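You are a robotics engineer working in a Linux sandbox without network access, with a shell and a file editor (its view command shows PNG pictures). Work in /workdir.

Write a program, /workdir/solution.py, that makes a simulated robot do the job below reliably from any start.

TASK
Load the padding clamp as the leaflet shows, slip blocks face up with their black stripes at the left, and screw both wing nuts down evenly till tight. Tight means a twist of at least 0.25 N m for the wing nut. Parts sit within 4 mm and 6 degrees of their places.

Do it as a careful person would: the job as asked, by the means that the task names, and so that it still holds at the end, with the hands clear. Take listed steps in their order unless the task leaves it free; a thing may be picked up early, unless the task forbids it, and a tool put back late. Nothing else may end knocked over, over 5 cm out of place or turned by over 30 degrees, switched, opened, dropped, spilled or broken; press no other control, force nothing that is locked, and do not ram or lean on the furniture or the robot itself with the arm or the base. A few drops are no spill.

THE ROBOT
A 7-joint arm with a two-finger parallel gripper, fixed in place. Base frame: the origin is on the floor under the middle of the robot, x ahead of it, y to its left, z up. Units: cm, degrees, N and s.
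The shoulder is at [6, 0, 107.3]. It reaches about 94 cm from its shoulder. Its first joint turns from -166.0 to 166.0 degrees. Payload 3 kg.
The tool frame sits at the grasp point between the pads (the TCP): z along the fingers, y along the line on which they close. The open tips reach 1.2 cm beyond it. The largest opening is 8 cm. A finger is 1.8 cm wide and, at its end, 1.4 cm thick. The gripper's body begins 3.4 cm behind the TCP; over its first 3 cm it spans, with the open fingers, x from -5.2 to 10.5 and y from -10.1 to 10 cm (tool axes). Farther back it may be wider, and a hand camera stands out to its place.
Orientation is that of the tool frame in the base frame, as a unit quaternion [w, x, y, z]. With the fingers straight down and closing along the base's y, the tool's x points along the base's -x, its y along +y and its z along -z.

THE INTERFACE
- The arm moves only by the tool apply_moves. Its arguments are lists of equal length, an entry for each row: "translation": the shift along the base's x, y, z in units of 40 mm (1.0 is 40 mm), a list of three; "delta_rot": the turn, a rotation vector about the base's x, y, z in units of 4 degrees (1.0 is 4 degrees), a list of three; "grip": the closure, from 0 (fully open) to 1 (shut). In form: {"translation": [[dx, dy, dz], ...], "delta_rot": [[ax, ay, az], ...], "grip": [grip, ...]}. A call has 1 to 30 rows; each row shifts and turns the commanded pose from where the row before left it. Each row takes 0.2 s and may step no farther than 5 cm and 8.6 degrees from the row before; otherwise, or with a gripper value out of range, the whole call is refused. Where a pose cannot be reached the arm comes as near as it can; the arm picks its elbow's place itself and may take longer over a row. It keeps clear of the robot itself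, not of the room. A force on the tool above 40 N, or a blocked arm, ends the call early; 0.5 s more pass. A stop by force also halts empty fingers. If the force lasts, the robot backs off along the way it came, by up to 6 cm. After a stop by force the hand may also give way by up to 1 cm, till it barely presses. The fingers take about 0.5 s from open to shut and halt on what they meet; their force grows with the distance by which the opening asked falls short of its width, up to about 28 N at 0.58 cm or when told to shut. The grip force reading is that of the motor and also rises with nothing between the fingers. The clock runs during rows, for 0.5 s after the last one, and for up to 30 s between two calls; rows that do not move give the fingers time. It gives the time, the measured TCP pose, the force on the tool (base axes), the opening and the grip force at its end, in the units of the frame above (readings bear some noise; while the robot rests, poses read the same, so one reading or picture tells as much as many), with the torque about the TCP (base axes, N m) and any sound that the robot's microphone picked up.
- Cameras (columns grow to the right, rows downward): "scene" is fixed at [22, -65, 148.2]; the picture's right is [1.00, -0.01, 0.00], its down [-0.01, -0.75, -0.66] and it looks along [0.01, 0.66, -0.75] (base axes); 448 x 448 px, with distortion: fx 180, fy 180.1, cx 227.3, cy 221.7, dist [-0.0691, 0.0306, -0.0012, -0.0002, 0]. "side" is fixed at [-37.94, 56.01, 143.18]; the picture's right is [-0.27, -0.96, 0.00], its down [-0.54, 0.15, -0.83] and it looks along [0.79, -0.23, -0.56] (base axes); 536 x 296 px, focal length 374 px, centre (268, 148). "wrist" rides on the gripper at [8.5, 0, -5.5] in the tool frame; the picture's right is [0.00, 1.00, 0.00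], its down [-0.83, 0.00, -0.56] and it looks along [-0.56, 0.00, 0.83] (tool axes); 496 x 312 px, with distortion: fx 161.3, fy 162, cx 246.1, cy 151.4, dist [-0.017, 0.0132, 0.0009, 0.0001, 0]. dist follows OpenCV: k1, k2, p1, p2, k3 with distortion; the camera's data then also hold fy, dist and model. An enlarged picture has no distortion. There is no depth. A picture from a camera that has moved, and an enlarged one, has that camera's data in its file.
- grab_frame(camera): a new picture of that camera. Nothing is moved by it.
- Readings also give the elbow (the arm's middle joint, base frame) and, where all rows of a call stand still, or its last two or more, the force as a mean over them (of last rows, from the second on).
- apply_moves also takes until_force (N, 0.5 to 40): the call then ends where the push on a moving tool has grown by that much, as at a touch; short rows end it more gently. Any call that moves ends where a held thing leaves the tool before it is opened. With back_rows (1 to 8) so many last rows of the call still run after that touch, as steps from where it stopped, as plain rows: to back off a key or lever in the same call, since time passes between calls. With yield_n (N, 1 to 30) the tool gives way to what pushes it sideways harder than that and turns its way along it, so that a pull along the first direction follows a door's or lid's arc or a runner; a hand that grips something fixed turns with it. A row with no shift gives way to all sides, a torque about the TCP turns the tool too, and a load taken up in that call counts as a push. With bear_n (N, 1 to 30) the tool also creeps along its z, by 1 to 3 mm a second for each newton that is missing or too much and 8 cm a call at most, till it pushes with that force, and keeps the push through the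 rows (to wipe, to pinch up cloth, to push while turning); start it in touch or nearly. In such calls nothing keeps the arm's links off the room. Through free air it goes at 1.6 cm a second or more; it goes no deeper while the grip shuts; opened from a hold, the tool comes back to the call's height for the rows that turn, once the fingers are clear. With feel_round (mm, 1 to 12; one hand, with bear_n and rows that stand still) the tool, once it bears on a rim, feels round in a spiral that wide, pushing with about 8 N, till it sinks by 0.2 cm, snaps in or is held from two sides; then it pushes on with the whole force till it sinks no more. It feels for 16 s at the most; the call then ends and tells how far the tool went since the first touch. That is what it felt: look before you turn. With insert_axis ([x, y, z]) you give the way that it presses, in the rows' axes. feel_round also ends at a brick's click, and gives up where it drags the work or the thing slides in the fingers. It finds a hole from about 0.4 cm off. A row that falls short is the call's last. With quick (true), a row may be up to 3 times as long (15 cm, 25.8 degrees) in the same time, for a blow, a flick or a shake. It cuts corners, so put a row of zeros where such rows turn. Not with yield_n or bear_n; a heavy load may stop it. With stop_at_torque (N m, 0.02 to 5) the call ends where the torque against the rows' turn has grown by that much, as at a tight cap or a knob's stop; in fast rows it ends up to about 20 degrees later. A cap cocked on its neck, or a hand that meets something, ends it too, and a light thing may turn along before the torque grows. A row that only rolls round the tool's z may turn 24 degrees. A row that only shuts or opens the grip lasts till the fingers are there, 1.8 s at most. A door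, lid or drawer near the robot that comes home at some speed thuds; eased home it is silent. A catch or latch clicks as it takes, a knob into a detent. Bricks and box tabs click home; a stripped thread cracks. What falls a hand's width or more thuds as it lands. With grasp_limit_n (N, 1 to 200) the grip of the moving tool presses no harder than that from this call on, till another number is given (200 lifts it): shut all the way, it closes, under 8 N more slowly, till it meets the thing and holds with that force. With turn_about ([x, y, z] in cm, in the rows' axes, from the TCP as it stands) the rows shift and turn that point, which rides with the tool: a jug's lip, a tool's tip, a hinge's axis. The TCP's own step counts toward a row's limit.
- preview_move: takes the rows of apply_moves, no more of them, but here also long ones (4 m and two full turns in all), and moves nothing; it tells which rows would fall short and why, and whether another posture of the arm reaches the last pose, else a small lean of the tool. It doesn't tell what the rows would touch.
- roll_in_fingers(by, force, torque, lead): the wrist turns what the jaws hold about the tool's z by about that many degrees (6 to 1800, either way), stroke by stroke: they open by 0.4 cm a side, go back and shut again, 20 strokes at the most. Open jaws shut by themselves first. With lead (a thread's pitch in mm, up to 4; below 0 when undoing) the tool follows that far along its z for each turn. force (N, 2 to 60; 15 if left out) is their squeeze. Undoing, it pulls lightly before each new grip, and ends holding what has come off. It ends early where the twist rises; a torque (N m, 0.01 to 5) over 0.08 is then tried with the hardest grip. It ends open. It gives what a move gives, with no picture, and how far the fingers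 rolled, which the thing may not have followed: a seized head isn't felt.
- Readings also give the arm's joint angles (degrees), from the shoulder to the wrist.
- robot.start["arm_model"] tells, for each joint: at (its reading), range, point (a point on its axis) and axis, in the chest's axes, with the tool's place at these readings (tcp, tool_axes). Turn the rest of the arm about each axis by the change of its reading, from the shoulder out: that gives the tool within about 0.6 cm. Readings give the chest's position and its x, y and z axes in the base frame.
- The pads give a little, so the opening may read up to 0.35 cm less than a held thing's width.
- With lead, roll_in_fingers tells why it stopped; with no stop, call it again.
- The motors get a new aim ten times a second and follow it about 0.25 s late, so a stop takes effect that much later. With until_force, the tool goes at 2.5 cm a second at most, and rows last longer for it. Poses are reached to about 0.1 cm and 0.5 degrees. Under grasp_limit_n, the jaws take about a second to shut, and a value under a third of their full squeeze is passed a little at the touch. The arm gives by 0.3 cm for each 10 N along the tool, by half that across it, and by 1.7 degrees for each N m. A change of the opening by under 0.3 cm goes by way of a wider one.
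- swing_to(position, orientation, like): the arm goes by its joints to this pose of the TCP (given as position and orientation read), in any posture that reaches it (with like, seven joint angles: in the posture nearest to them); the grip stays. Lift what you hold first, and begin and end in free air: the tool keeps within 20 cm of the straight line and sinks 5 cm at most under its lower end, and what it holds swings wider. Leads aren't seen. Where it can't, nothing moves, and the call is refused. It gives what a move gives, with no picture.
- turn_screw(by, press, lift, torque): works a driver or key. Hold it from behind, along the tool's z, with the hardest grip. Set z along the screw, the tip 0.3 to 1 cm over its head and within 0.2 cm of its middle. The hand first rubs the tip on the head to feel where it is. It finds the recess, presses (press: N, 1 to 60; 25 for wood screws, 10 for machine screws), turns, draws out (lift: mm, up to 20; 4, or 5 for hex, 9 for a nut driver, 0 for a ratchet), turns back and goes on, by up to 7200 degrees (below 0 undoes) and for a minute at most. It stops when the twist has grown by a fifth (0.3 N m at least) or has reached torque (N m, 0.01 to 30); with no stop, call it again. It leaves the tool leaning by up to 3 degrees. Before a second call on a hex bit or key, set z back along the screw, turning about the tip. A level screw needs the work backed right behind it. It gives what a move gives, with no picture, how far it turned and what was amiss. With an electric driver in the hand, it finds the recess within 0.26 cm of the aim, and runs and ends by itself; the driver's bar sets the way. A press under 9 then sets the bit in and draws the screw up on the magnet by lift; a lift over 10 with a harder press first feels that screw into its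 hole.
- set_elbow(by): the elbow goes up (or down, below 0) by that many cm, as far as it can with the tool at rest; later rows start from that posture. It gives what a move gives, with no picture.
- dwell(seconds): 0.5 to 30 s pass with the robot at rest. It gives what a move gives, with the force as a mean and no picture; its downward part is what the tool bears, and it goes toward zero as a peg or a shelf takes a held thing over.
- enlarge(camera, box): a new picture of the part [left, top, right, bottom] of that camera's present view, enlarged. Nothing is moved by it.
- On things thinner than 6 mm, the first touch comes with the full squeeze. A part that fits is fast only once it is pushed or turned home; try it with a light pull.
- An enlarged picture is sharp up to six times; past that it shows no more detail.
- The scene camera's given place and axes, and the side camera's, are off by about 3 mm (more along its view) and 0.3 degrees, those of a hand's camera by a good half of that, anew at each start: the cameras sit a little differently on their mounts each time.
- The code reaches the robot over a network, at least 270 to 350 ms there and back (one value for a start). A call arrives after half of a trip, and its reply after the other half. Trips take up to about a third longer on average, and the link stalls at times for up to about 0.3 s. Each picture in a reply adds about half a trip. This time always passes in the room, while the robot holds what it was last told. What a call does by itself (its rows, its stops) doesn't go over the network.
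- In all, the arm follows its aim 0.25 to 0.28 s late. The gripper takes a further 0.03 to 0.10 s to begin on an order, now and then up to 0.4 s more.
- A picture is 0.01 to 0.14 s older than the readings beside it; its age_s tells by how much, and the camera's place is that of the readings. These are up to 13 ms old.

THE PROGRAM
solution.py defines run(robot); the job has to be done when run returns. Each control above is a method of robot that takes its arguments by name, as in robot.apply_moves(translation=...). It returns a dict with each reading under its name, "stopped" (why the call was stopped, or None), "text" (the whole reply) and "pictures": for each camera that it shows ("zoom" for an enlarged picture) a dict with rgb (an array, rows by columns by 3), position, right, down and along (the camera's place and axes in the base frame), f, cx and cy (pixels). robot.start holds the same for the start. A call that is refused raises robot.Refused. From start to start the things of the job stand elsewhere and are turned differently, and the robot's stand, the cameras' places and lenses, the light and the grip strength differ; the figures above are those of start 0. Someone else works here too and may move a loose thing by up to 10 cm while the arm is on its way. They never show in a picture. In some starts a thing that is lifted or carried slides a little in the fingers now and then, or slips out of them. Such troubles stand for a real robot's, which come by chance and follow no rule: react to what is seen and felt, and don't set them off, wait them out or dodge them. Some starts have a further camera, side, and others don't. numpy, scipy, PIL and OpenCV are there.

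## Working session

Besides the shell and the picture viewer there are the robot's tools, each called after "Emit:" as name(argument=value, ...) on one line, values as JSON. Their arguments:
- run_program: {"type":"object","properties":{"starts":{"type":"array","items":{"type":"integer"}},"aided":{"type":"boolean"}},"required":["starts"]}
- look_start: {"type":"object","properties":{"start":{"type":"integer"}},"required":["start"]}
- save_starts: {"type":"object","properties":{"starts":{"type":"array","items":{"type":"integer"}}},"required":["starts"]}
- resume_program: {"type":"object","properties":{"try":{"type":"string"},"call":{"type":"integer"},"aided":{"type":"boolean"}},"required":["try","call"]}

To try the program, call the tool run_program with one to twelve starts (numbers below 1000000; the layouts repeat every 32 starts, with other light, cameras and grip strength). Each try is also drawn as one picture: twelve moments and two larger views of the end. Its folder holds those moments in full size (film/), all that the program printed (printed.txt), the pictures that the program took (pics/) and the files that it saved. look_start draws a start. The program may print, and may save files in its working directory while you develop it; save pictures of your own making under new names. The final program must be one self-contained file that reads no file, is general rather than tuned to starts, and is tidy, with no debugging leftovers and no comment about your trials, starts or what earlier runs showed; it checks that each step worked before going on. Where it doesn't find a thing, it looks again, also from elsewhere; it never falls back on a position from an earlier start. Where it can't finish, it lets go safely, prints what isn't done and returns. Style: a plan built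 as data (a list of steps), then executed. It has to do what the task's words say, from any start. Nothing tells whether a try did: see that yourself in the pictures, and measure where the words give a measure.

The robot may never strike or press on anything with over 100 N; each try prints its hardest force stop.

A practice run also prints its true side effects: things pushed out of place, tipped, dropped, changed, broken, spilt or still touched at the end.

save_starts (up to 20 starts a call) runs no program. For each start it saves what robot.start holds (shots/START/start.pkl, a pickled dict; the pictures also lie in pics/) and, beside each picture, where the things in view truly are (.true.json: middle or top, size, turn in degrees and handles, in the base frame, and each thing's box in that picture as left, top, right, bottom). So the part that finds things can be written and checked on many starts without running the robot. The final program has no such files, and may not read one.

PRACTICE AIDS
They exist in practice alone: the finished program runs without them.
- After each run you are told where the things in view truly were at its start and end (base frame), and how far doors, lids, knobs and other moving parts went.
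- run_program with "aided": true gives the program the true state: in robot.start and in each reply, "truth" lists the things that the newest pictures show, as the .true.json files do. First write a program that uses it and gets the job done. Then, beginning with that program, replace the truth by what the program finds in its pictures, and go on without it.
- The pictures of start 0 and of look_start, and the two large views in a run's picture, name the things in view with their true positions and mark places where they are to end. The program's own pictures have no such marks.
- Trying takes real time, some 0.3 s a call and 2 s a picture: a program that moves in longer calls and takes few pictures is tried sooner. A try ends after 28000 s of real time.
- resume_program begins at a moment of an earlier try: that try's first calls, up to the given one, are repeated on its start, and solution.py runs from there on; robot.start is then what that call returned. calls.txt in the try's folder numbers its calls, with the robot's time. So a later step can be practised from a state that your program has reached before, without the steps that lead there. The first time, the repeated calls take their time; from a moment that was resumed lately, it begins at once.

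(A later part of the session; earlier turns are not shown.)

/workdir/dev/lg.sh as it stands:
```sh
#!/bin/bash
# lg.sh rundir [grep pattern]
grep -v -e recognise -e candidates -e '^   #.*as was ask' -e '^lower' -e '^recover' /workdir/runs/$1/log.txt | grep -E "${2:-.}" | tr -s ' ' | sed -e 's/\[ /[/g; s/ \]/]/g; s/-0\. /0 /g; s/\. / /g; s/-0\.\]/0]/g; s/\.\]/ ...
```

Emit:
resume_program(try="084_start133823", call=172, aided=true)

```text
start 133823: the program ran to its end; ended at 605 s after 78 calls; force stops 0; side effects: none; picture: runs/091_start133823/film.png
truly, at the start (base frame, cm): yellow slip block middle [27.1, 62.4, 76.8], turned -44.0 degrees; pink slip block middle [22.4, 53.5, 76.8], turned 126.0 degrees; white slip block middle [62.3, 14.8, 76.8], turned 121.0 degrees; green slip block middle [70.0, 24.2, 76.8], turned 128.0 degrees; plywood pressing board middle [78.8, 27.9, 76.8], turned -44.0 degrees; brown clamp bar middle [39.3, 38.2, 76.7], turned -60.0 degrees; wing nut middle [29.3, 71.2, 77.0], turned 48.0 degrees; wing nut middle [24.5, 75.4, 77.0], turned 144.0 degrees; padding clamp middle [47.5, 44.7, 81.9], turned -45.0 degrees
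truly, at the end (base frame, cm): yellow slip block middle [47.6, 44.7, 78.4], turned -45.0 degrees; pink slip block middle [47.6, 44.7, 80.0], turned -45.0 degrees; white slip block middle [47.6, 44.7, 81.6], turned -45.0 degrees; green slip block middle [47.4, 44.7, 83.2], turned -45.0 degrees; plywood pressing board middle [47.5, 44.9, 84.8], turned -45.0 degrees; brown clamp bar middle [39.3, 38.2, 76.7], turned -60.0 degrees; wing nut middle [29.3, 71.2, 77.0], turned 48.0 degrees; wing nut middle [24.5, 75.4, 77.0], turned 144.0 degrees; leaflet middle [59.4, 56.6, 89.3], turned -45.0 degrees; padding clamp middle [47.5, 44.7, 81.9], turned -45.0 degrees; red wrapped booklet pack middle [70.3, 70.8, 98.1], turned 135.0 degrees; red wrapped booklet pack middle [70.4, 71.0, 94.7], turned 135.0 degrees; red wrapped booklet pack middle [70.1, 70.9, 91.3], turned 133.0 degrees; glue bottle middle [86.3, 55.2, 84.7], turned 155.0 degrees; paste brush middle [87.7, 39.6, 76.8], turned 143.0 degrees; white booklet parcel middle [52.1, 92.8, 97.7], turned 131.0 degrees
The clamp is loaded and both wing nuts are tight.
```

```bash
cd /workdir; dev/lg.sh 091_start133823 | grep -v "q 0\.[0-6]" | grep -v -e "clamp bar" -e "wing nut" -e calibrate | tail -16; cd dev; OMP_NUM_THREADS=1 python t58.py 2>&1 | grep -i -e press -e error -e trouble | cut -c1-200 | head -20
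```

```text
drag #49 t548 [0.09 -5.23 37.83 89.89] w 8.0 j3 15.0 
G pressing board [-0.08 0 1.66 -180 12 0] w5.4 c0.0 True
fit_slab/fit_loose v22 pressing board q 0.91 [35.07 12.21 0 17.82] d [-0.02 -0.07 0 -0.1] err [0.09 0.01 0] -0.1 tilt 0
fit_slab/fit_loose v22 pressing board q 0.94 [35.09 12.22 0.03 17.86 0.35 -0.14] d [0 -0.07 0.03 -0.06 0.35 -0.14] err [0.11 0.02 0.03] -0.1 tilt 0
pick #56 t565 [35.08 12.14 1.66 197.97 11.89 -0.14] w 5.34 j3 12.4 ([-0.1, 0.2, 0.1], 25.5)
gauge_hold/<genexpr> v23 pressing board q 0.85 [-0.09 -0.27 15.08 -19.72 0.33 -0.02] d [0.03 -0.09 0.06 0.03 0.45 0.15] err [0.15 -0.05 -0.02] 0.3 tilt 0
gauge_hold/<genexpr> v23 pressing board q 0.85 [-0.09 -0.27 15.09 -19.73 0.31 0.02] d [0.03 -0.09 0.07 0.03 0.43 0.19] err [0.15 -0.05 -0.01] 0.3 tilt 0
insert/check_clamp v24 padding clamp q 0.96 [-0.01 -0.08 0 0.21] d [-0.01 -0.08 0 0.21] err [0.01 -0.07 0] 0.2 tilt 0
insert #65 t585 [-0.09 0.09 9.66 180.29 12.15 -0.03] w 5.34 j3 17.4 ([-0.2, 0.2, -0.2], 24.7)
let_go #68 t589 [0.03 0.04 15.64 180.29 12.15 -0.03] w 7.95 j3 19.8 
fit_slab/fit_seated v25 pressing board q 0.94 [0.41 0.16 8.28 -0.2 2.13 0.25] d [0.41 0.16 0.28 -0.2 2.13 0.25] err [0.6 0.03 0.28] -0.2 tilt 0
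PRINT Trouble: the pressing board does not lie in its place
let_go #73 t595 [0.02 -0.01 21.59 180.29 12.15 -0.03] w 7.95 j3 21.6 
recover/follow_clamp v26 padding clamp q 0.88 [-0.03 0.05 0 0] d [-0.03 0.05 0 0] err [-0.01 0.06 0] 0.0 tilt 0
fit_slab/fit_seated v27 pressing board q 0.96 [-0.12 0.05 8.06 0.04 0.14 0] d [-0.12 0.05 0.06 0.04 0.14 0] err [0.05 -0.08 0.06] 0.1 tilt 0
end 77 604.0 cpu 48
0 yellow IN y0 -1 ymin -12 lift 12 | pressin IN y0 11 ymin -1 lift 14 | clamp b MOVE g[-9. -0.] [ -4. -10.3 5. ]->[28. 4. 35.] ymin -10 zmax 9 | clamp b IN y0 4 ymin -11 lift 12 | left wi IN y0 7 ymin
1 yellow IN y0 -2 ymin -12 lift 14 | green s IN y0 -1 ymin -1 lift 14 | pressin IN y0 13 ymin -0 lift 14 | right w IN y0 6 ymin 0 lift 14
2 yellow IN y0 -3 ymin -12 lift 12 | green s IN y0 -0 ymin -12 lift 12 | pressin IN y0 9 ymin -3 lift 14 | clamp b MOVE g[ 9. -0.] [ 3. -9.9 -8. ]->[28. 4. 22.] ymin -10 zmax 1 | clamp b IN y0 4 ymin 
3 yellow MOVE g[-3.1 12. ] [-21. -0.5 -1. ]->[-25. 1. -1.] ymin -0 zmax 1 | yellow IN y0 1 ymin -11 lift 12 | green s IN y0 -2 ymin -12 lift 12 | pressin IN y0 11 ymin -12 lift 12 | left wi IN y0 7 ym
4 yellow IN y0 0 ymin -12 lift 14 | pressin IN y0 11 ymin -1 lift 14 | clamp b MOVE g[10.8 -0. ] [ 0.1 -10. -9. ]->[28. 4. 21.] ymin -10 zmax 1 | clamp b IN y0 4 ymin -8 lift 12
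5 yellow MOVE g[-1.6 12. ] [-22.2 0. -2. ]->[-28. 1. 178.] ymin -1 zmax 5 | yellow IN y0 1 ymin 0 lift 14 | pressin IN y0 10 ymin -2 lift 14 | clamp b MOVE g[ 9. -0.] [ 3.8 -9.6 -4. ]->[28. -2. -4.] y
6 yellow IN y0 3 ymin 0 lift 14 | green s IN y0 -1 ymin -12 lift 12 | pressin IN y0 2 ymin -0 lift 14 | clamp b MOVE g[-10.8 6. ] [ 4.9 -11.7 -174. ]->[ 28. 1. -174.] ymin -12 zmax 1 | clamp b IN y0 1
7 yellow MOVE g[-3.1 12. ] [-21. 1.8 -2. ]->[-34. 1. 28.] ymin 1 zmax 5 | yellow IN y0 1 ymin 0 lift 14 | green s IN y0 3 ymin -12 lift 12 | pressin IN y0 14 ymin -0 lift 14 | left wi IN y0 7 ymin 0 l
8 yellow MOVE g[-1.6 16. ] [-22.4 1.8 -4. ]->[-25. 1. -4.] ymin 1 zmax 1 | yellow IN y0 1 ymin -11 lift 14 | pressin IN y0 12 ymin -0 lift 14 | clamp b MOVE g[10.8 -0. ] [ 4.2 -9.2 4. ]->[28. -2. 4.] 
9 yellow IN y0 2 ymin -10 lift 14 | green s IN y0 0 ymin -12 lift 14 | pressin IN y0 10 ymin -12 lift 12 | clamp b MOVE g[11. 24.] [ 1.1 -9.6 2. ]->[28. -2. 2.] ymin -12 zmax 1 | clamp b IN y0 -2 ymin
10 yellow IN y0 -1 ymin -12 lift 14 | green s IN y0 1 ymin -11 lift 12 | pressin IN y0 16 ymin -0 lift 14 | clamp b MOVE g[ 10.1 -10. ] [ 2.3 -8.8 -4. ]->[28. -2. -4.] ymin -12 zmax 1 | clamp b IN y0 
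11 yellow IN y0 2 ymin 0 lift 14 | green s IN y0 -1 ymin -12 lift 12 | pressin IN y0 12 ymin -0 lift 14 | clamp b MOVE g[-10.9 12. ] [ 3.1 -11. 15. ]->[31. 1. 15.] ymin -11 zmax 7 | right w IN y0 1 ym
12 yellow IN y0 -1 ymin -12 lift 12 | green s IN y0 -0 ymin -12 lift 12 | pressin IN y0 8 ymin 0 lift 12 | clamp b MOVE g[-10.7 12. ] [ -0.5 -10.4 7. ]->[-28. -2. 7.] ymin -12 zmax 1 | clamp b IN y0 -
13 green s IN y0 1 ymin -11 lift 12 | pressin IN y0 15 ymin -1 lift 14 | clamp b MOVE g[10.8 -0. ] [ 0.6 -11.7 1. ]->[28. -2. 1.] ymin -12 zmax 1 | clamp b IN y0 -2 ymin -12 lift 12
14 yellow MOVE g[-5.1 16. ] [-22.1 -0.4 -18. ]->[-28. 1. -18.] ymin -0 zmax 1 | yellow IN y0 1 ymin -12 lift 12 | pressin IN y0 11 ymin -1 lift 14 | clamp b MOVE g[-11. 24.] [ 4.5 -10.6 17. ]->[-31. 1
15 green s IN y0 -0 ymin -12 lift 12 | pressin IN y0 10 ymin -2 lift 14 | clamp b MOVE g[10.8 -0. ] [ 2.5 -9.8 -2. ]->[28. -2. -2.] ymin -12 zmax 1 | clamp b IN y0 -2 ymin -12 lift 12 | left wi IN y0 
16 yellow IN y0 0 ymin -12 lift 14 | green s IN y0 1 ymin -11 lift 12 | pressin IN y0 14 ymin -0 lift 14 | left wi IN y0 10 ymin -8 lift 14
17 yellow IN y0 -0 ymin -12 lift 14 | green s IN y0 0 ymin -12 lift 12 | pressin IN y0 12 ymin -0 lift 14 | clamp b MOVE g[10.8 6. ] [ 3.3 -8.9 -6. ]->[28. 1. -6.] ymin -11 zmax 1 | clamp b IN y0 1 ym
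20 yellow MOVE g[ 3.1 16. ] [-23.9 0.4 -22. ]->[-28. 4. -82.] ymin -8 zmax 5 | yellow IN y0 4 ymin 0 lift 14 | green s IN y0 0 ymin -12 lift 12 | pressin IN y0 9 ymin -3 lift 14 | clamp b MOVE g[-9. 6
22 pressin IN y0 10 ymin -2 lift 14 | clamp b MOVE g[-11.1 28. ] [ -0.9 -10.7 -2. ]->[-28. -5. -2.] ymin -12 zmax 1 | right w IN y0 3 ymin -9 lift 14
```

```bash
cd /workdir && cat dev/build.sh && dev/build.sh && awk 'length>120' solution.py | head && wc -l solution.py src/*.py && grep -n -i -E "spy|hook|debug|truth|open\(|pickle" solution.py | head -20
```

```text
#!/bin/bash
cd /workdir; cat src/*.py > solution.py; for f in "$@"; do cat dev/$f.py >> solution.py; done; python -c "import ast;ast.parse(open('/workdir/solution.py').read())"
  1463 solution.py
   113 src/a_geometry.py
   123 src/b_things.py
   281 src/c_vision.py
   356 src/d_planning.py
   108 src/e_arm.py
   482 src/f_job.py
  2926 total
```

```bash
cd /workdir && cp solution.py dev/solution_v9_clean.py && rm -rf dev/src_v9 && cp -r src dev/src_v9 && sed -n 1,520p solution.py
```

```text
"""Load the padding clamp and screw both wing nuts down.

Lengths are in cm and angles in degrees. A pose is [x, y, z, yaw, pitch, roll].
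Bench frame: origin on the table under the clamp's middle, x to the right, y to the back, z up.
Hand frame: origin at the TCP, z up towards the wrist, y along the jaws, the camera at -x.
A box is the 4 x 4 matrix that maps the cube from -1 to 1 onto it.
"""
from contextlib import suppress
from dataclasses import dataclass, field, replace
from functools import cache
from itertools import islice, product

import cv2
import numpy as np
from numpy.linalg import inv, norm
from scipy.ndimage import gaussian_filter1d
from scipy.spatial.transform import Rotation


class Trouble(Exception):
    """Something did not go as planned."""


# ---------------------------------------------------------------- geometry

def pose(x=0.0, y=0.0, z=0.0, yaw=0.0, pitch=0.0, roll=0.0):
    return np.array([x, y, z, yaw, pitch, roll], float)


def wrap(angle, near=0.0, period=360.0):
    return (angle - near + period / 2) % period - period / 2 + near


def matrix(poses):
    poses = np.asarray(poses, float)
    flat = poses.reshape(-1, 6)
    frames = np.tile(np.eye(4), (len(flat), 1, 1))
    frames[:, :3, :3] = Rotation.from_euler('ZYX', flat[:, 3:], degrees=True).as_matrix()
    frames[:, :3, 3] = flat[:, :3]
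    return frames.reshape(poses.shape[:-1] + (4, 4))


def frame(*values, **named):
    return matrix(pose(*values, **named))


def pose_of(frames, near=0.0):
    flat = frames.reshape(-1, 4, 4)
    turns = flat[:, :3, :3]
    angles = np.degrees([np.arctan2(turns[:, 1, 0], turns[:, 0, 0]),
                         np.arcsin(np.clip(-turns[:, 2, 0], -1, 1)),
                         np.arctan2(turns[:, 2, 1], turns[:, 2, 2])])
    angles[0] = wrap(angles[0], near)
    return np.c_[flat[:, :3, 3], angles.T].reshape(frames.shape[:-2] + (6,))


def moved(by, points):
    return np.asarray(points) @ by[:3, :3].T + by[:3, 3]


def unit(vectors):
    return vectors / np.maximum(norm(vectors, axis=-1, keepdims=True), 1e-9)


def dot(first, second):
    return np.sum(first * second, axis=-1)


def span(extent):
    """An interval, given by its ends or by its half width about zero."""
    return sorted(extent) if isinstance(extent, tuple) else (-extent, extent)


def boxes(*extents):
    ends = np.array([[span(side) for side in extent] for extent in extents], float)
    result = np.tile(np.eye(4), (len(ends), 1, 1))
    result[:, :3, 3] = ends.mean(-1)
    result[:, range(3), range(3)] = np.diff(ends)[..., 0] / 2
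    return result


def grown(solids, margin):
    result = solids.copy()
    result[..., :3, :3] *= 1 + margin / norm(solids[..., :3, :3], axis=-2, keepdims=True)
    return result


def corners(solids):
    return np.concatenate([moved(box, list(product((-1, 1), repeat=3))) for box in solids])


def gaps(first, second):
    """Separation of boxes, pair by pair, along their best separating axis."""
    one, other = (np.swapaxes(box[:, :3, :3], 1, 2) for box in (first, second))
    crossed = np.cross(one[:, :, None], other[:, None, :]).reshape(-1, 9, 3)
    axes = unit(np.concatenate([one, other, crossed], axis=1) + 1e-7)
    apart = np.abs(dot(axes, (first - second)[:, None, :3, 3]))
    for box in (first, second):
        apart -= np.abs(axes @ box[:, :3, :3]).sum(-1)
    return apart.max(-1)


def hidden(eye, points, solids):
    """Which points have one of the boxes between them and the eye."""
    blocked = np.zeros(len(points), bool)
    targets = points + 0.12 * unit(eye - points)
    for inward in inv(solids):
        start = moved(inward, eye)
        way = moved(inward, targets) - start + 1e-9
        low, high = (-1 - start) / way, (1 - start) / way
        enter, leave = np.minimum(low, high).max(1), np.maximum(low, high).min(1)
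        blocked |= (enter < leave) & (enter < 1) & (leave > 0)
    return blocked


# ---------------------------------------------------------------- the things

# Kinds of edge: against the background, bright to the left, a thin dark line, any change.
OUTLINE, STEP, LINE, CREASE = range(4)
TABLE_COLOUR, STEEL_COLOUR = (190, 187, 190), (65, 68, 72)
PAPER = {'yellow': (222, 222, 138), 'pink': (197, 159, 175),
         'white': (205, 209, 213), 'green': (162, 198, 160)}
LAYER = 1.6
GUIDE_TOP = 9.1
STUD_X, STUD_TOP = 9.8, 11.8
BAR_TOP = 6 * LAYER + 1.4
WING = [(0.8, 1.35), (1.35, 2.05), (1.95, 2.05), (2.07, 1.8), (2.07, 1.2), (1.45, 0.4), (1.0, 0.35)]
LEAFLET_FACE = frame(y=7.3, z=0.3, roll=60)


def edges(path, kind, radius=0.0, spacing=0.35):
    """Rows of point, tangent, kind and rounding radius along a path."""
    rows = []
    for start, end in zip(np.array(path[:-1], float), np.array(path[1:], float)):
        count = max(1, round(norm(end - start) / spacing))
        rows += [[*(start + (end - start) * (i + 0.5) / count), *unit(end - start), kind, radius]
                 for i in range(count)]
    return np.array(rows)


def rectangle(x, y, z):
    (left, right), (front, back) = span(x), span(y)
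    return [(left, front, z), (right, front, z), (right, back, z), (left, back, z), (left, front, z)]


def circle(x, radius, z):
    return [(x + radius * np.cos(a), radius * np.sin(a), z) for a in np.linspace(0, 2 * np.pi, 33)]


def outline(solids, radius=0.0):
    """Every edge of the boxes, both ways round; a view picks those that it sees as the outline."""
    sides = [(start, end) for start, end in product(product((-1, 1), repeat=3), repeat=2)
             if np.count_nonzero(np.subtract(start, end)) == 1]
    return np.concatenate([edges(moved(core, side), OUTLINE, radius)
                           for core, side in product(grown(solids, -radius), sides)])


@dataclass(eq=False)
class Shape:
    solids: np.ndarray
    edges: np.ndarray
    top: float = 0.0                            # height of the face that is seen from above
    colour: tuple = STEEL_COLOUR
    paint: list = field(default_factory=list)   # that face as (polygon, colour), from the ground up
    period: float = 180.0                       # the turn after which it looks the same
    twins: list = field(default_factory=list)   # poses that a coarse look does not tell apart


def slip_block(colour):
    solids, stripe = boxes((7, 2.7, (0, LAYER))), rectangle((-6.4, -5.2), 2.5, LAYER)
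    marks = [outline(solids), edges(rectangle(7, 2.7, LAYER), STEP), edges(stripe[::-1], STEP, spacing=0.2)]
    marks += [edges([(-2, y, LAYER), (6.3, y, LAYER)], LINE) for y in (0.24, -0.86, -1.96)]
    paint = [(rectangle(7, 2.7, 0), colour), (stripe, (50, 50, 50)),
             (rectangle((-4.15, 1.55), (1.55, 2.25), 0), np.multiply(colour, 0.7)),
             (rectangle((2.9, 6.4), (1.55, 2.25), 0), np.multiply(colour, (1, 0.75, 0.75)))]
    return Shape(solids, np.concatenate(marks), LAYER, colour, paint, 360.0, [pose(), pose(-11.6, yaw=180)])


def plank(x, y, height, colour, holes=()):
    solids, rim = boxes((x, y, (0, height))), rectangle(x - 0.04, y - 0.04, height - 0.04)
    holes = [circle(place, 0.52, height) for place in holes]
    marks = [outline(solids, 0.12), edges(rim, CREASE), *(edges(hole, CREASE) for hole in holes)]
    marks += [edges(end, CREASE, spacing=0.15) for end in (rim[1:3], rim[3:5])]
    paint = [(rectangle(x + 0.9, y + 0.9, 0), TABLE_COLOUR), (rectangle(x, y, 0), colour)]
    paint += [(hole, (45, 35, 30)) for hole in holes]
    return Shape(solids, np.concatenate(marks), height, colour, paint,
                 twins=[pose(slide, yaw=yaw) for slide, yaw in product((0, -1.1, 1.1), (0, -4, 4))])


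def wing_edges(placed, profile, faces):
    return [edges(moved(placed, [(side * x, y, z) for x, z in profile]), CREASE, spacing=0.12)
            for side, y in product((-1, 1), faces)]


def wing_nut():
    rims = [edges(circle(0, 0.45, 1.15)[::-1], STEP), edges(circle(0, 0.86, 1.15), CREASE)]
    return Shape(boxes((0.9, 0.9, (0, 1.1)), (2.07, 0.2, (0.3, 2.05))),
                 np.concatenate(rims + wing_edges(np.eye(4), WING[:4], (-0.17, 0.17))))


def fallen_nut(tilt, lean):
    """A wing nut that has tipped over towards +y and has rolled about its own axis."""
    axle = frame(0, 0.15, 0.9 * np.sin(np.radians(tilt)), roll=-tilt) @ frame(z=-1.18)
    placed, axis = axle @ frame(yaw=lean), moved(axle, [(0, 0, 0), (0, 0, 1.18)])
    foot = [circle(0, 0.9, 0), circle(0, 0.45, 0)] if tilt > 90 else [circle(0, 0.9, 0)[18:31]]
    hub = [edges(moved(axle, rim), CREASE, spacing=0.1) for rim in (*foot, circle(0, 0.9, 1.18)[19:30])]
    hub += [edges(flank, CREASE, 0.88, 0.12) for flank in (axis, axis[::-1])]
    return Shape(placed @ NUT.solids, np.concatenate(hub + wing_edges(placed, WING, [-0.17])), period=360.0)


def padding_clamp():
    """The clamp, painted bluer than it is to set it apart from the floor."""
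    base = boxes((12, 4.5, (0, LAYER)))
    walls = boxes(*[((side * 7.1, side * 7.42), 3.2, (LAYER, GUIDE_TOP)) for side in (-1, 1)],
                  *[((side * 5.6, side * 7.1), (lip * 2.87, lip * 3.22), (LAYER, GUIDE_TOP))
                    for side, lip in product((-1, 1), repeat=2)])
    studs = boxes(*[((x - 0.4, x + 0.4), 0.4, (LAYER, STUD_TOP)) for x in (-STUD_X, STUD_X)])
    return Shape(np.concatenate([base, walls, studs]), np.concatenate([outline(base, 0.28), outline(walls, 0.08)]),
                 LAYER, paint=[(rectangle(15.5, 7, 0), TABLE_COLOUR), (rectangle(12, 4.5, 0), (53, 68, 87))],
                 twins=[pose(0, y, 0, yaw) for y, yaw in product(np.arange(-1.5, 2, 0.5), (0, -5, 5))])


def leaflet():
    card, foot = boxes((21, (0, 30.2), (-0.3, 0))), boxes((21, (7.4, 26.5), (0, 0.3)))
    rim, panel = rectangle(21, (0, 30.2), 0), rectangle((1.0, 19.3), (1.2, 8.05), 0)
    return Shape(np.concatenate([LEAFLET_FACE @ card, foot]),
                 np.concatenate([edges(moved(LEAFLET_FACE, rim), CREASE, spacing=0.8),
                                 edges(moved(LEAFLET_FACE, panel[::-1]), STEP)]))


BLOCKS = {name: slip_block(colour) for name, colour in PAPER.items()}
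BOARD = plank(7, 2.7, LAYER, (175, 143, 98))
BAR = plank(11.6, 1.4, 1.4, (122, 86, 60), (-STUD_X, STUD_X))
NUT, CLAMP, LEAFLET = wing_nut(), padding_clamp(), leaflet()
NUT_ON_WINGS = fallen_nut(128, 0)
FALLEN_NUTS = [NUT_ON_WINGS, fallen_nut(90, -18), fallen_nut(90, 18)]


# ---------------------------------------------------------------- seeing

# How far the pose of a thing may differ from the guess.
ON_TABLE, PROPPED = pose(2, 2, 0, 15), pose(2, 2, 0.8, 15, 6, 10)
IN_JAWS, IN_CLAMP = pose(1, 0.1, 0.5, 1, 8, 1), pose(1, 1, 0.5, 8, 3, 1)


@dataclass(eq=False)
class View:
    """An enlarged picture of the hand camera."""
    rgb: np.ndarray
    focal: float
    centre: np.ndarray
    camera: np.ndarray     # the camera's frame: x right, y down, z ahead
    blinds: np.ndarray     # boxes that block the sight
    white: float = 255.0   # the value of an overexposed pixel

    @property
    def eye(self):
        return self.camera[:3, 3]

    def pixels(self, points):
        local = moved(inv(self.camera), points)
        return local[..., :2] / np.maximum(local[..., 2:], 0.01) * self.focal + self.centre

    def colours(self, points):
        return cv2.remap(self.rgb, self.pixels(points).astype(np.float32), None,
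                         cv2.INTER_LINEAR, borderMode=cv2.BORDER_REPLICATE)

    def sees(self, points):
        pixels = self.pixels(points)
        framed = np.all((pixels > 2) & (pixels < np.subtract(self.rgb.shape[1::-1], 3)), axis=1)
        return framed & ~hidden(self.eye, points, self.blinds)


def tones(rgb):
    """Brightness and two hues, in which light and colour cast are mere offsets."""
    red, green, blue = np.moveaxis(np.log(np.asarray(rgb, np.float32) + 30), -1, 0)
    return np.stack([(red + green + blue) / 3, 3 * (red - green), 2 * (green - blue)], axis=-1)


def plan_of(view, middle, radius, scale):
    """The picture laid out level round `middle`: the points, which of them are in sight, and their tones."""
    ticks = np.arange(-radius, radius, 1 / scale)
    grid = np.stack([*np.meshgrid(ticks, ticks), np.zeros((len(ticks),) * 2)], axis=-1) + middle
    seen = view.sees(grid.reshape(-1, 3)).reshape(grid.shape[:2])
    return grid, seen, cv2.GaussianBlur(tones(view.colours(grid)), (0, 0), 0.8)


def peaks_of(scores, grid, yaws, least, apart):
    """The frames on the table with the highest scores."""
    found = []
    while len(found) < 8 and scores.max() > least:
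        turn, row, column = np.unravel_index(scores.argmax(), scores.shape)
        found.append(frame(*grid[row, column, :2], yaw=yaws[turn]))
        scores[:, norm(grid - grid[row, column], axis=-1) < apart] = 0
    return found


def search(view, shape, middle, radius, scale):
    """Where on the table the shape's paint matches the picture."""
    grid, seen, plan = plan_of(view, (*middle[:2], shape.top), radius, scale)
    plan += np.random.default_rng(0).normal(0, 0.03, plan.shape).astype(np.float32)
    half = int(norm(np.array(shape.paint[0][0])[:, :2], axis=1).max() * scale) + 1
    size, yaws = 2 * half + 1, np.arange(0, shape.period, 6)
    scores = []
    for yaw in yaws:
        canvas = np.full((4 * size, 4 * size, 4), (*shape.paint[0][1], 0), np.float32)
        for polygon, colour in shape.paint:
            ring = moved(frame(yaw=yaw), polygon)[:, :2] * 4 * scale + 2 * size - 0.5
            cv2.fillPoly(canvas, [np.int32(ring.round())], (*map(float, colour), 1.0))
        canvas = cv2.resize(canvas, (size, size), interpolation=cv2.INTER_AREA)
        pattern = cv2.GaussianBlur(tones(canvas[..., :3]), (0, 0), 0.8)
        scores.append(cv2.matchTemplate(plan, pattern, cv2.TM_CCOEFF_NORMED, mask=np.uint8(canvas[..., 3] > 0.5)))
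    inner = np.s_[half:-half, half:-half]
    scores = np.nan_to_num(scores) * seen[inner]
    return peaks_of(scores, grid[inner], yaws, max(0.3, scores.max() - 0.25), 0.35 * half / scale)


def specks(view, middle, radius):
    """Where small things lie on the table: edges of all directions, with plain ground round them."""
    scale = 5
    grid, seen, plan = plan_of(view, (*middle[:2], 1), radius, scale)
    along_y, along_x = np.gradient(plan[..., 0] * scale)
    xx, xy, yy = (cv2.GaussianBlur(term * seen, (0, 0), 0.9 * scale)
                  for term in (along_x ** 2, along_x * along_y, along_y ** 2))
    busy = np.sqrt(np.maximum((xx + yy) / 2 - np.hypot((xx - yy) / 2, xy), 0))
    ring = np.float32(abs(np.hypot(*np.mgrid[-22:23, -22:23]) / scale - 3.8) < 0.5)
    scores = (busy - 1.5 * cv2.filter2D(busy, -1, ring / ring.sum())) * seen
    return peaks_of(scores[None], grid, [0], 0.1, 2.5)


def visible_edges(view, shape, placed):
    """Edge points in sight, with the direction across each edge and its kind."""
    points = moved(placed, shape.edges[:, :3])
    across = unit(np.cross(points - view.eye, shape.edges[:, 3:6] @ placed[:3, :3].T))
    points += shape.edges[:, 7:] * across
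    kinds, solids = shape.edges[:, 6].astype(int), placed @ shape.solids
    beside = points + (0.03 + 0.45 * shape.edges[:, 7:]) * across
    masked = (kinds == OUTLINE) & hidden(view.eye, beside + 30 * unit(beside - view.eye), solids)
    keep = view.sees(points) & ~masked
    return points[keep], across[keep], kinds[keep]


def trace(view, shape, placed, reach):
    """Look for each edge within `reach` of where it should be.

    Gives the points, the directions across, the offsets found, their trust and a pixel's size there.
    """
    points, across, kinds = visible_edges(view, shape, placed)
    if len(points) < 10:
        raise Trouble('a thing is out of sight')
    pixel = 0.01 / norm(view.pixels(points + 0.01 * across) - view.pixels(points), axis=1)
    extent = max(2.5, reach / np.median(pixel))
    steps = np.arange(-round(2 * extent) - 5, round(2 * extent) + 6) / 2
    profile = view.colours(points[:, None] + (pixel[:, None] * steps)[..., None] * across[:, None])
    change = 2 * norm(gaussian_filter1d(profile, 1.6, axis=1, order=1), axis=2) / np.sqrt(3)
    fall = -2 * gaussian_filter1d(profile.max(2), 1.6, axis=1, order=1)
    dip = -3 * np.gradient(fall, axis=1)
    strength = np.choose(kinds[:, None], [change, fall, dip, change])
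    peaks = (strength >= np.roll(strength, 1, 1)) & (strength > np.roll(strength, -1, 1)) & (abs(steps) <= extent)
    rating = np.where(peaks, strength, 0) * (1 - 0.5 * (steps / extent) ** 2)
    index, best = np.arange(len(points)), rating.argmax(1)
    before, peak, after = (strength[index, np.clip(best + k, 0, len(steps) - 1)] for k in (-1, 0, 1))
    shift = np.clip((after - before) / (4 * np.maximum(2 * peak - before - after, 1e-6)), -0.5, 0.5)
    trust = np.clip((rating[index, best] - 2) / 6, 0, 1)
    return points, across, (steps[best] + shift) * pixel, trust, pixel


def levers(about, points, across):
    """How far each edge moves across itself for a small change of the pose of the frame `about`."""
    points, across = moved(inv(about), points), across @ about[:3, :3]
    return np.c_[across, np.radians(np.cross(points, across))[:, ::-1]]


def solve(rows, offsets, trust, pixel, freedom, drift, reach):
    """Robust step of the unknowns, whose total `drift` is expected to stay within about `freedom`."""
    stiffness = 1 / np.maximum(freedom, 1e-5) ** 2
    step = np.zeros(len(drift))
    for share in (1, 0.6, 0.4, 0.25, 0.15, 0.1, 0.1):
        misfit = (offsets - rows @ step) / np.maximum(share * reach, pixel)
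        weighted = rows.T * trust / (1 + misfit ** 2) ** 2 / (1.5 * pixel) ** 2
        step = np.linalg.solve(weighted @ rows + np.diag(stiffness), weighted @ offsets - stiffness * drift)
    return step


def narrowing(reach):
    return reach * np.array([1, 1, 0.6, 0.3, 0.15, 0, 0])


def agreement(view, shape, placed):
    """The share of the edges that lie where they should; the shape's ends count as much as its sides."""
    _, across, offsets, trust, pixel = trace(view, shape, placed, 0)
    met = trust * np.exp(-(offsets / np.maximum(1.5 * pixel, 0.06)) ** 2 / 2)
    weights = (across @ placed[:3, :2]) ** 2
    return np.sqrt(np.prod(met @ weights / (weights.sum(0) + 0.01)))


def fit(view, shape, placed, freedom, reach):
    """Draw a shape onto its edges in the picture: its frame and how well it agrees."""
    drift = np.zeros(6)
    for width in narrowing(reach):
        points, across, *found = trace(view, shape, placed, width)
        step = solve(levers(placed, points, across), *found, freedom, drift, width)
        placed, drift = placed @ matrix(step), drift + step
    return placed, agreement(view, shape, placed)


def best_fit(view, shape, guesses, freedom, reach):
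    best = np.eye(4), 0.0
    for guess in guesses:
        with suppress(Trouble):
            best = max(best, fit(view, shape, guess, freedom, reach), key=lambda result: result[1])
    return best


def fit_seated(view, shape, guess, reach):
    return best_fit(view, shape, guess @ matrix(shape.twins), IN_CLAMP, reach)


def fit_askew(view, shape, guess, reach):
    """A slab that has come to rest across the clamp's mouth."""
    ways = product((0, -1.1, 1.1), (0, -1.1, 1.1), range(-35, 36, 7))
    placed, _ = best_fit(view, shape, [guess @ frame(x, y, 0, yaw) for x, y, yaw in ways], IN_CLAMP, reach)
    placed, agrees = best_fit(view, shape, [placed], PROPPED, reach)
    return placed, agrees * (agrees > 0.7)


def fit_loose(view, shape, guess, reach):
    """A slab that lies about: flat on the table, unless it agrees much better when propped on a neighbour."""
    level = frame(*guess[:2, 3], yaw=pose_of(guess)[3])
    flat = best_fit(view, shape, level @ matrix(shape.twins), ON_TABLE, reach)
    leans = [pose(0, 0, LAYER / 2, 0, pitch, roll) for pitch, roll in ((7, 0), (-7, 0), (0, 17), (0, -17))]
    placed, agrees = best_fit(view, shape, guess @ matrix([pose(), pose(z=LAYER), *leans]), PROPPED, reach)
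    possible = placed[2, 3] > 0.3 and corners(placed @ shape.solids)[:, 2].min() > -0.6
    return (placed, agrees) if possible and agrees > max(flat[1] + 0.12, 0.7) else flat


def promising(view, shape, guess):
    """The frames round the guess in which the shape's edges run most like the picture's."""
    pixel = moved(inv(view.camera), guess[:3, 3])[2] / view.focal
    slopes = np.dstack(np.gradient(cv2.GaussianBlur(view.rgb.mean(2), (0, 0), 0.05 / pixel))[::-1])
    slopes /= norm(slopes, axis=2, keepdims=True) + 20 * pixel
    shifts = np.array(list(product(*[np.arange(-2.4, 2.5, 0.2)] * 2, [0])))
    slides = view.pixels(moved(guess, shifts)) - view.pixels(guess[:3, 3])
    ranked = []
    for yaw in np.arange(0, shape.period, 9):
        turned = guess @ frame(yaw=yaw)
        points = moved(turned, shape.edges[:, :3])
        across = unit(np.cross(points - view.eye, shape.edges[:, 3:6] @ turned[:3, :3].T))
        on, beside = (view.pixels(points + (shape.edges[:, 7:] + step) * across) for step in (0, 0.01))
        met = cv2.remap(slopes, np.float32(on + slides[:, None]), None, cv2.INTER_NEAREST)
        scores = np.mean(2 * dot(met, unit(beside - on)) ** 2 - dot(met, met), axis=1)
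        ranked.append((scores.max(), *shifts[scores.argmax()], yaw))
    return [guess @ frame(*values) for _, *values in sorted(ranked)[-8:]]


def lies_bare(view, placed):
    """Whether there is plain ground round a small thing."""
    ring = moved(placed, circle(0, 3, 0))
    ring = ring[view.sees(ring)]
    return len(ring) > 8 and norm(tones(view.colours(ring[None]))[0].std(0)) < 0.38


def fit_nut(view, guess):
    """The frame of the wing nut near the guess, if there is one, and its shape there, if it has tipped over."""
    found, best, crisp = (None, None), 0.6, replace(view, rgb=2 * view.rgb)
    for fallen in (None, *FALLEN_NUTS):
        shape = fallen or NUT
        placed, agrees = best_fit(crisp, shape, promising(view, shape, guess), ON_TABLE, 0.9)
        if agrees > best and view.sees(moved(placed, shape.edges[:, :3])).mean() > 0.8:
            if not fallen and agrees > 0.78:
                return placed, None
            if lies_bare(view, placed):
                found, best = (placed, fallen), agrees
    return found


def offset(shape, one, other):
    """How far apart the shape's corners lie in two placings."""
    return norm(moved(one - other, corners(shape.solids)), axis=1).max()


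def hue(view, box):
    """The hue of a box's top; None if that is not well in sight, or is overexposed."""
    points = moved(box, list(product(np.linspace(-0.9, 0.9, 21), np.linspace(-0.5, 0.5, 7), [1])))
    sight, seen = view.eye - points.mean(0), view.sees(points)
    pixels_across = 2 * norm(box[:3, 1]) * view.focal * dot(unit(box[:3, 2]), sight) / dot(sight, sight)
    if pixels_across < 3 or seen.mean() < 0.1:
        return None
    colour = np.median(view.colours(points[None, seen])[0], axis=0)
    return tones(colour)[1:] if colour.max() < 0.988 * view.white else None


def has_hue(view, box, expected, in_doubt):
    """Whether the box's top or, failing that, one of its sides shows the hue."""
    sides = [(box @ frame(yaw=yaw, roll=90), 0.44) for yaw in range(0, 360, 90)]
    for face, tolerance in [(box, 0.28), *sides]:
        if (seen := hue(view, face)) is not None:
            return norm(seen - expected) < tolerance
    return in_doubt


def calibrate(views, clamp, guess):
    """Fit the clamp and the error of the camera's mount to views from all round."""
    guesses = [best_fit(view, clamp, guess @ matrix(clamp.twins), ON_TABLE, 0.6)[0] for view in views]
    placed = max(guesses, key=lambda tried: sum(agreement(view, clamp, tried) for view in views))
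    freedom = np.r_[ON_TABLE, pose(0.15, 0.15, 0.25, 0.1, 0.1, 0.1)]
    mount, drift = np.eye(4), np.zeros(12)
    for width in narrowing(0.7):
        data = []
        for view in views:
            points, across, *found = trace(view, clamp, placed, width)
            data.append([np.c_[levers(placed, points, across), -levers(view.camera, points, across)], *found])
        step = solve(*map(np.concatenate, zip(*data)), freedom, drift, width)
        placed, mount, drift = placed @ matrix(step[:6]), mount @ matrix(step[6:]), drift + step
        for view in views:
            view.camera = view.camera @ matrix(step[6:])
    return placed, mount, np.median([agreement(view, clamp, placed) for view in views])


# ---------------------------------------------------------------- planning
```

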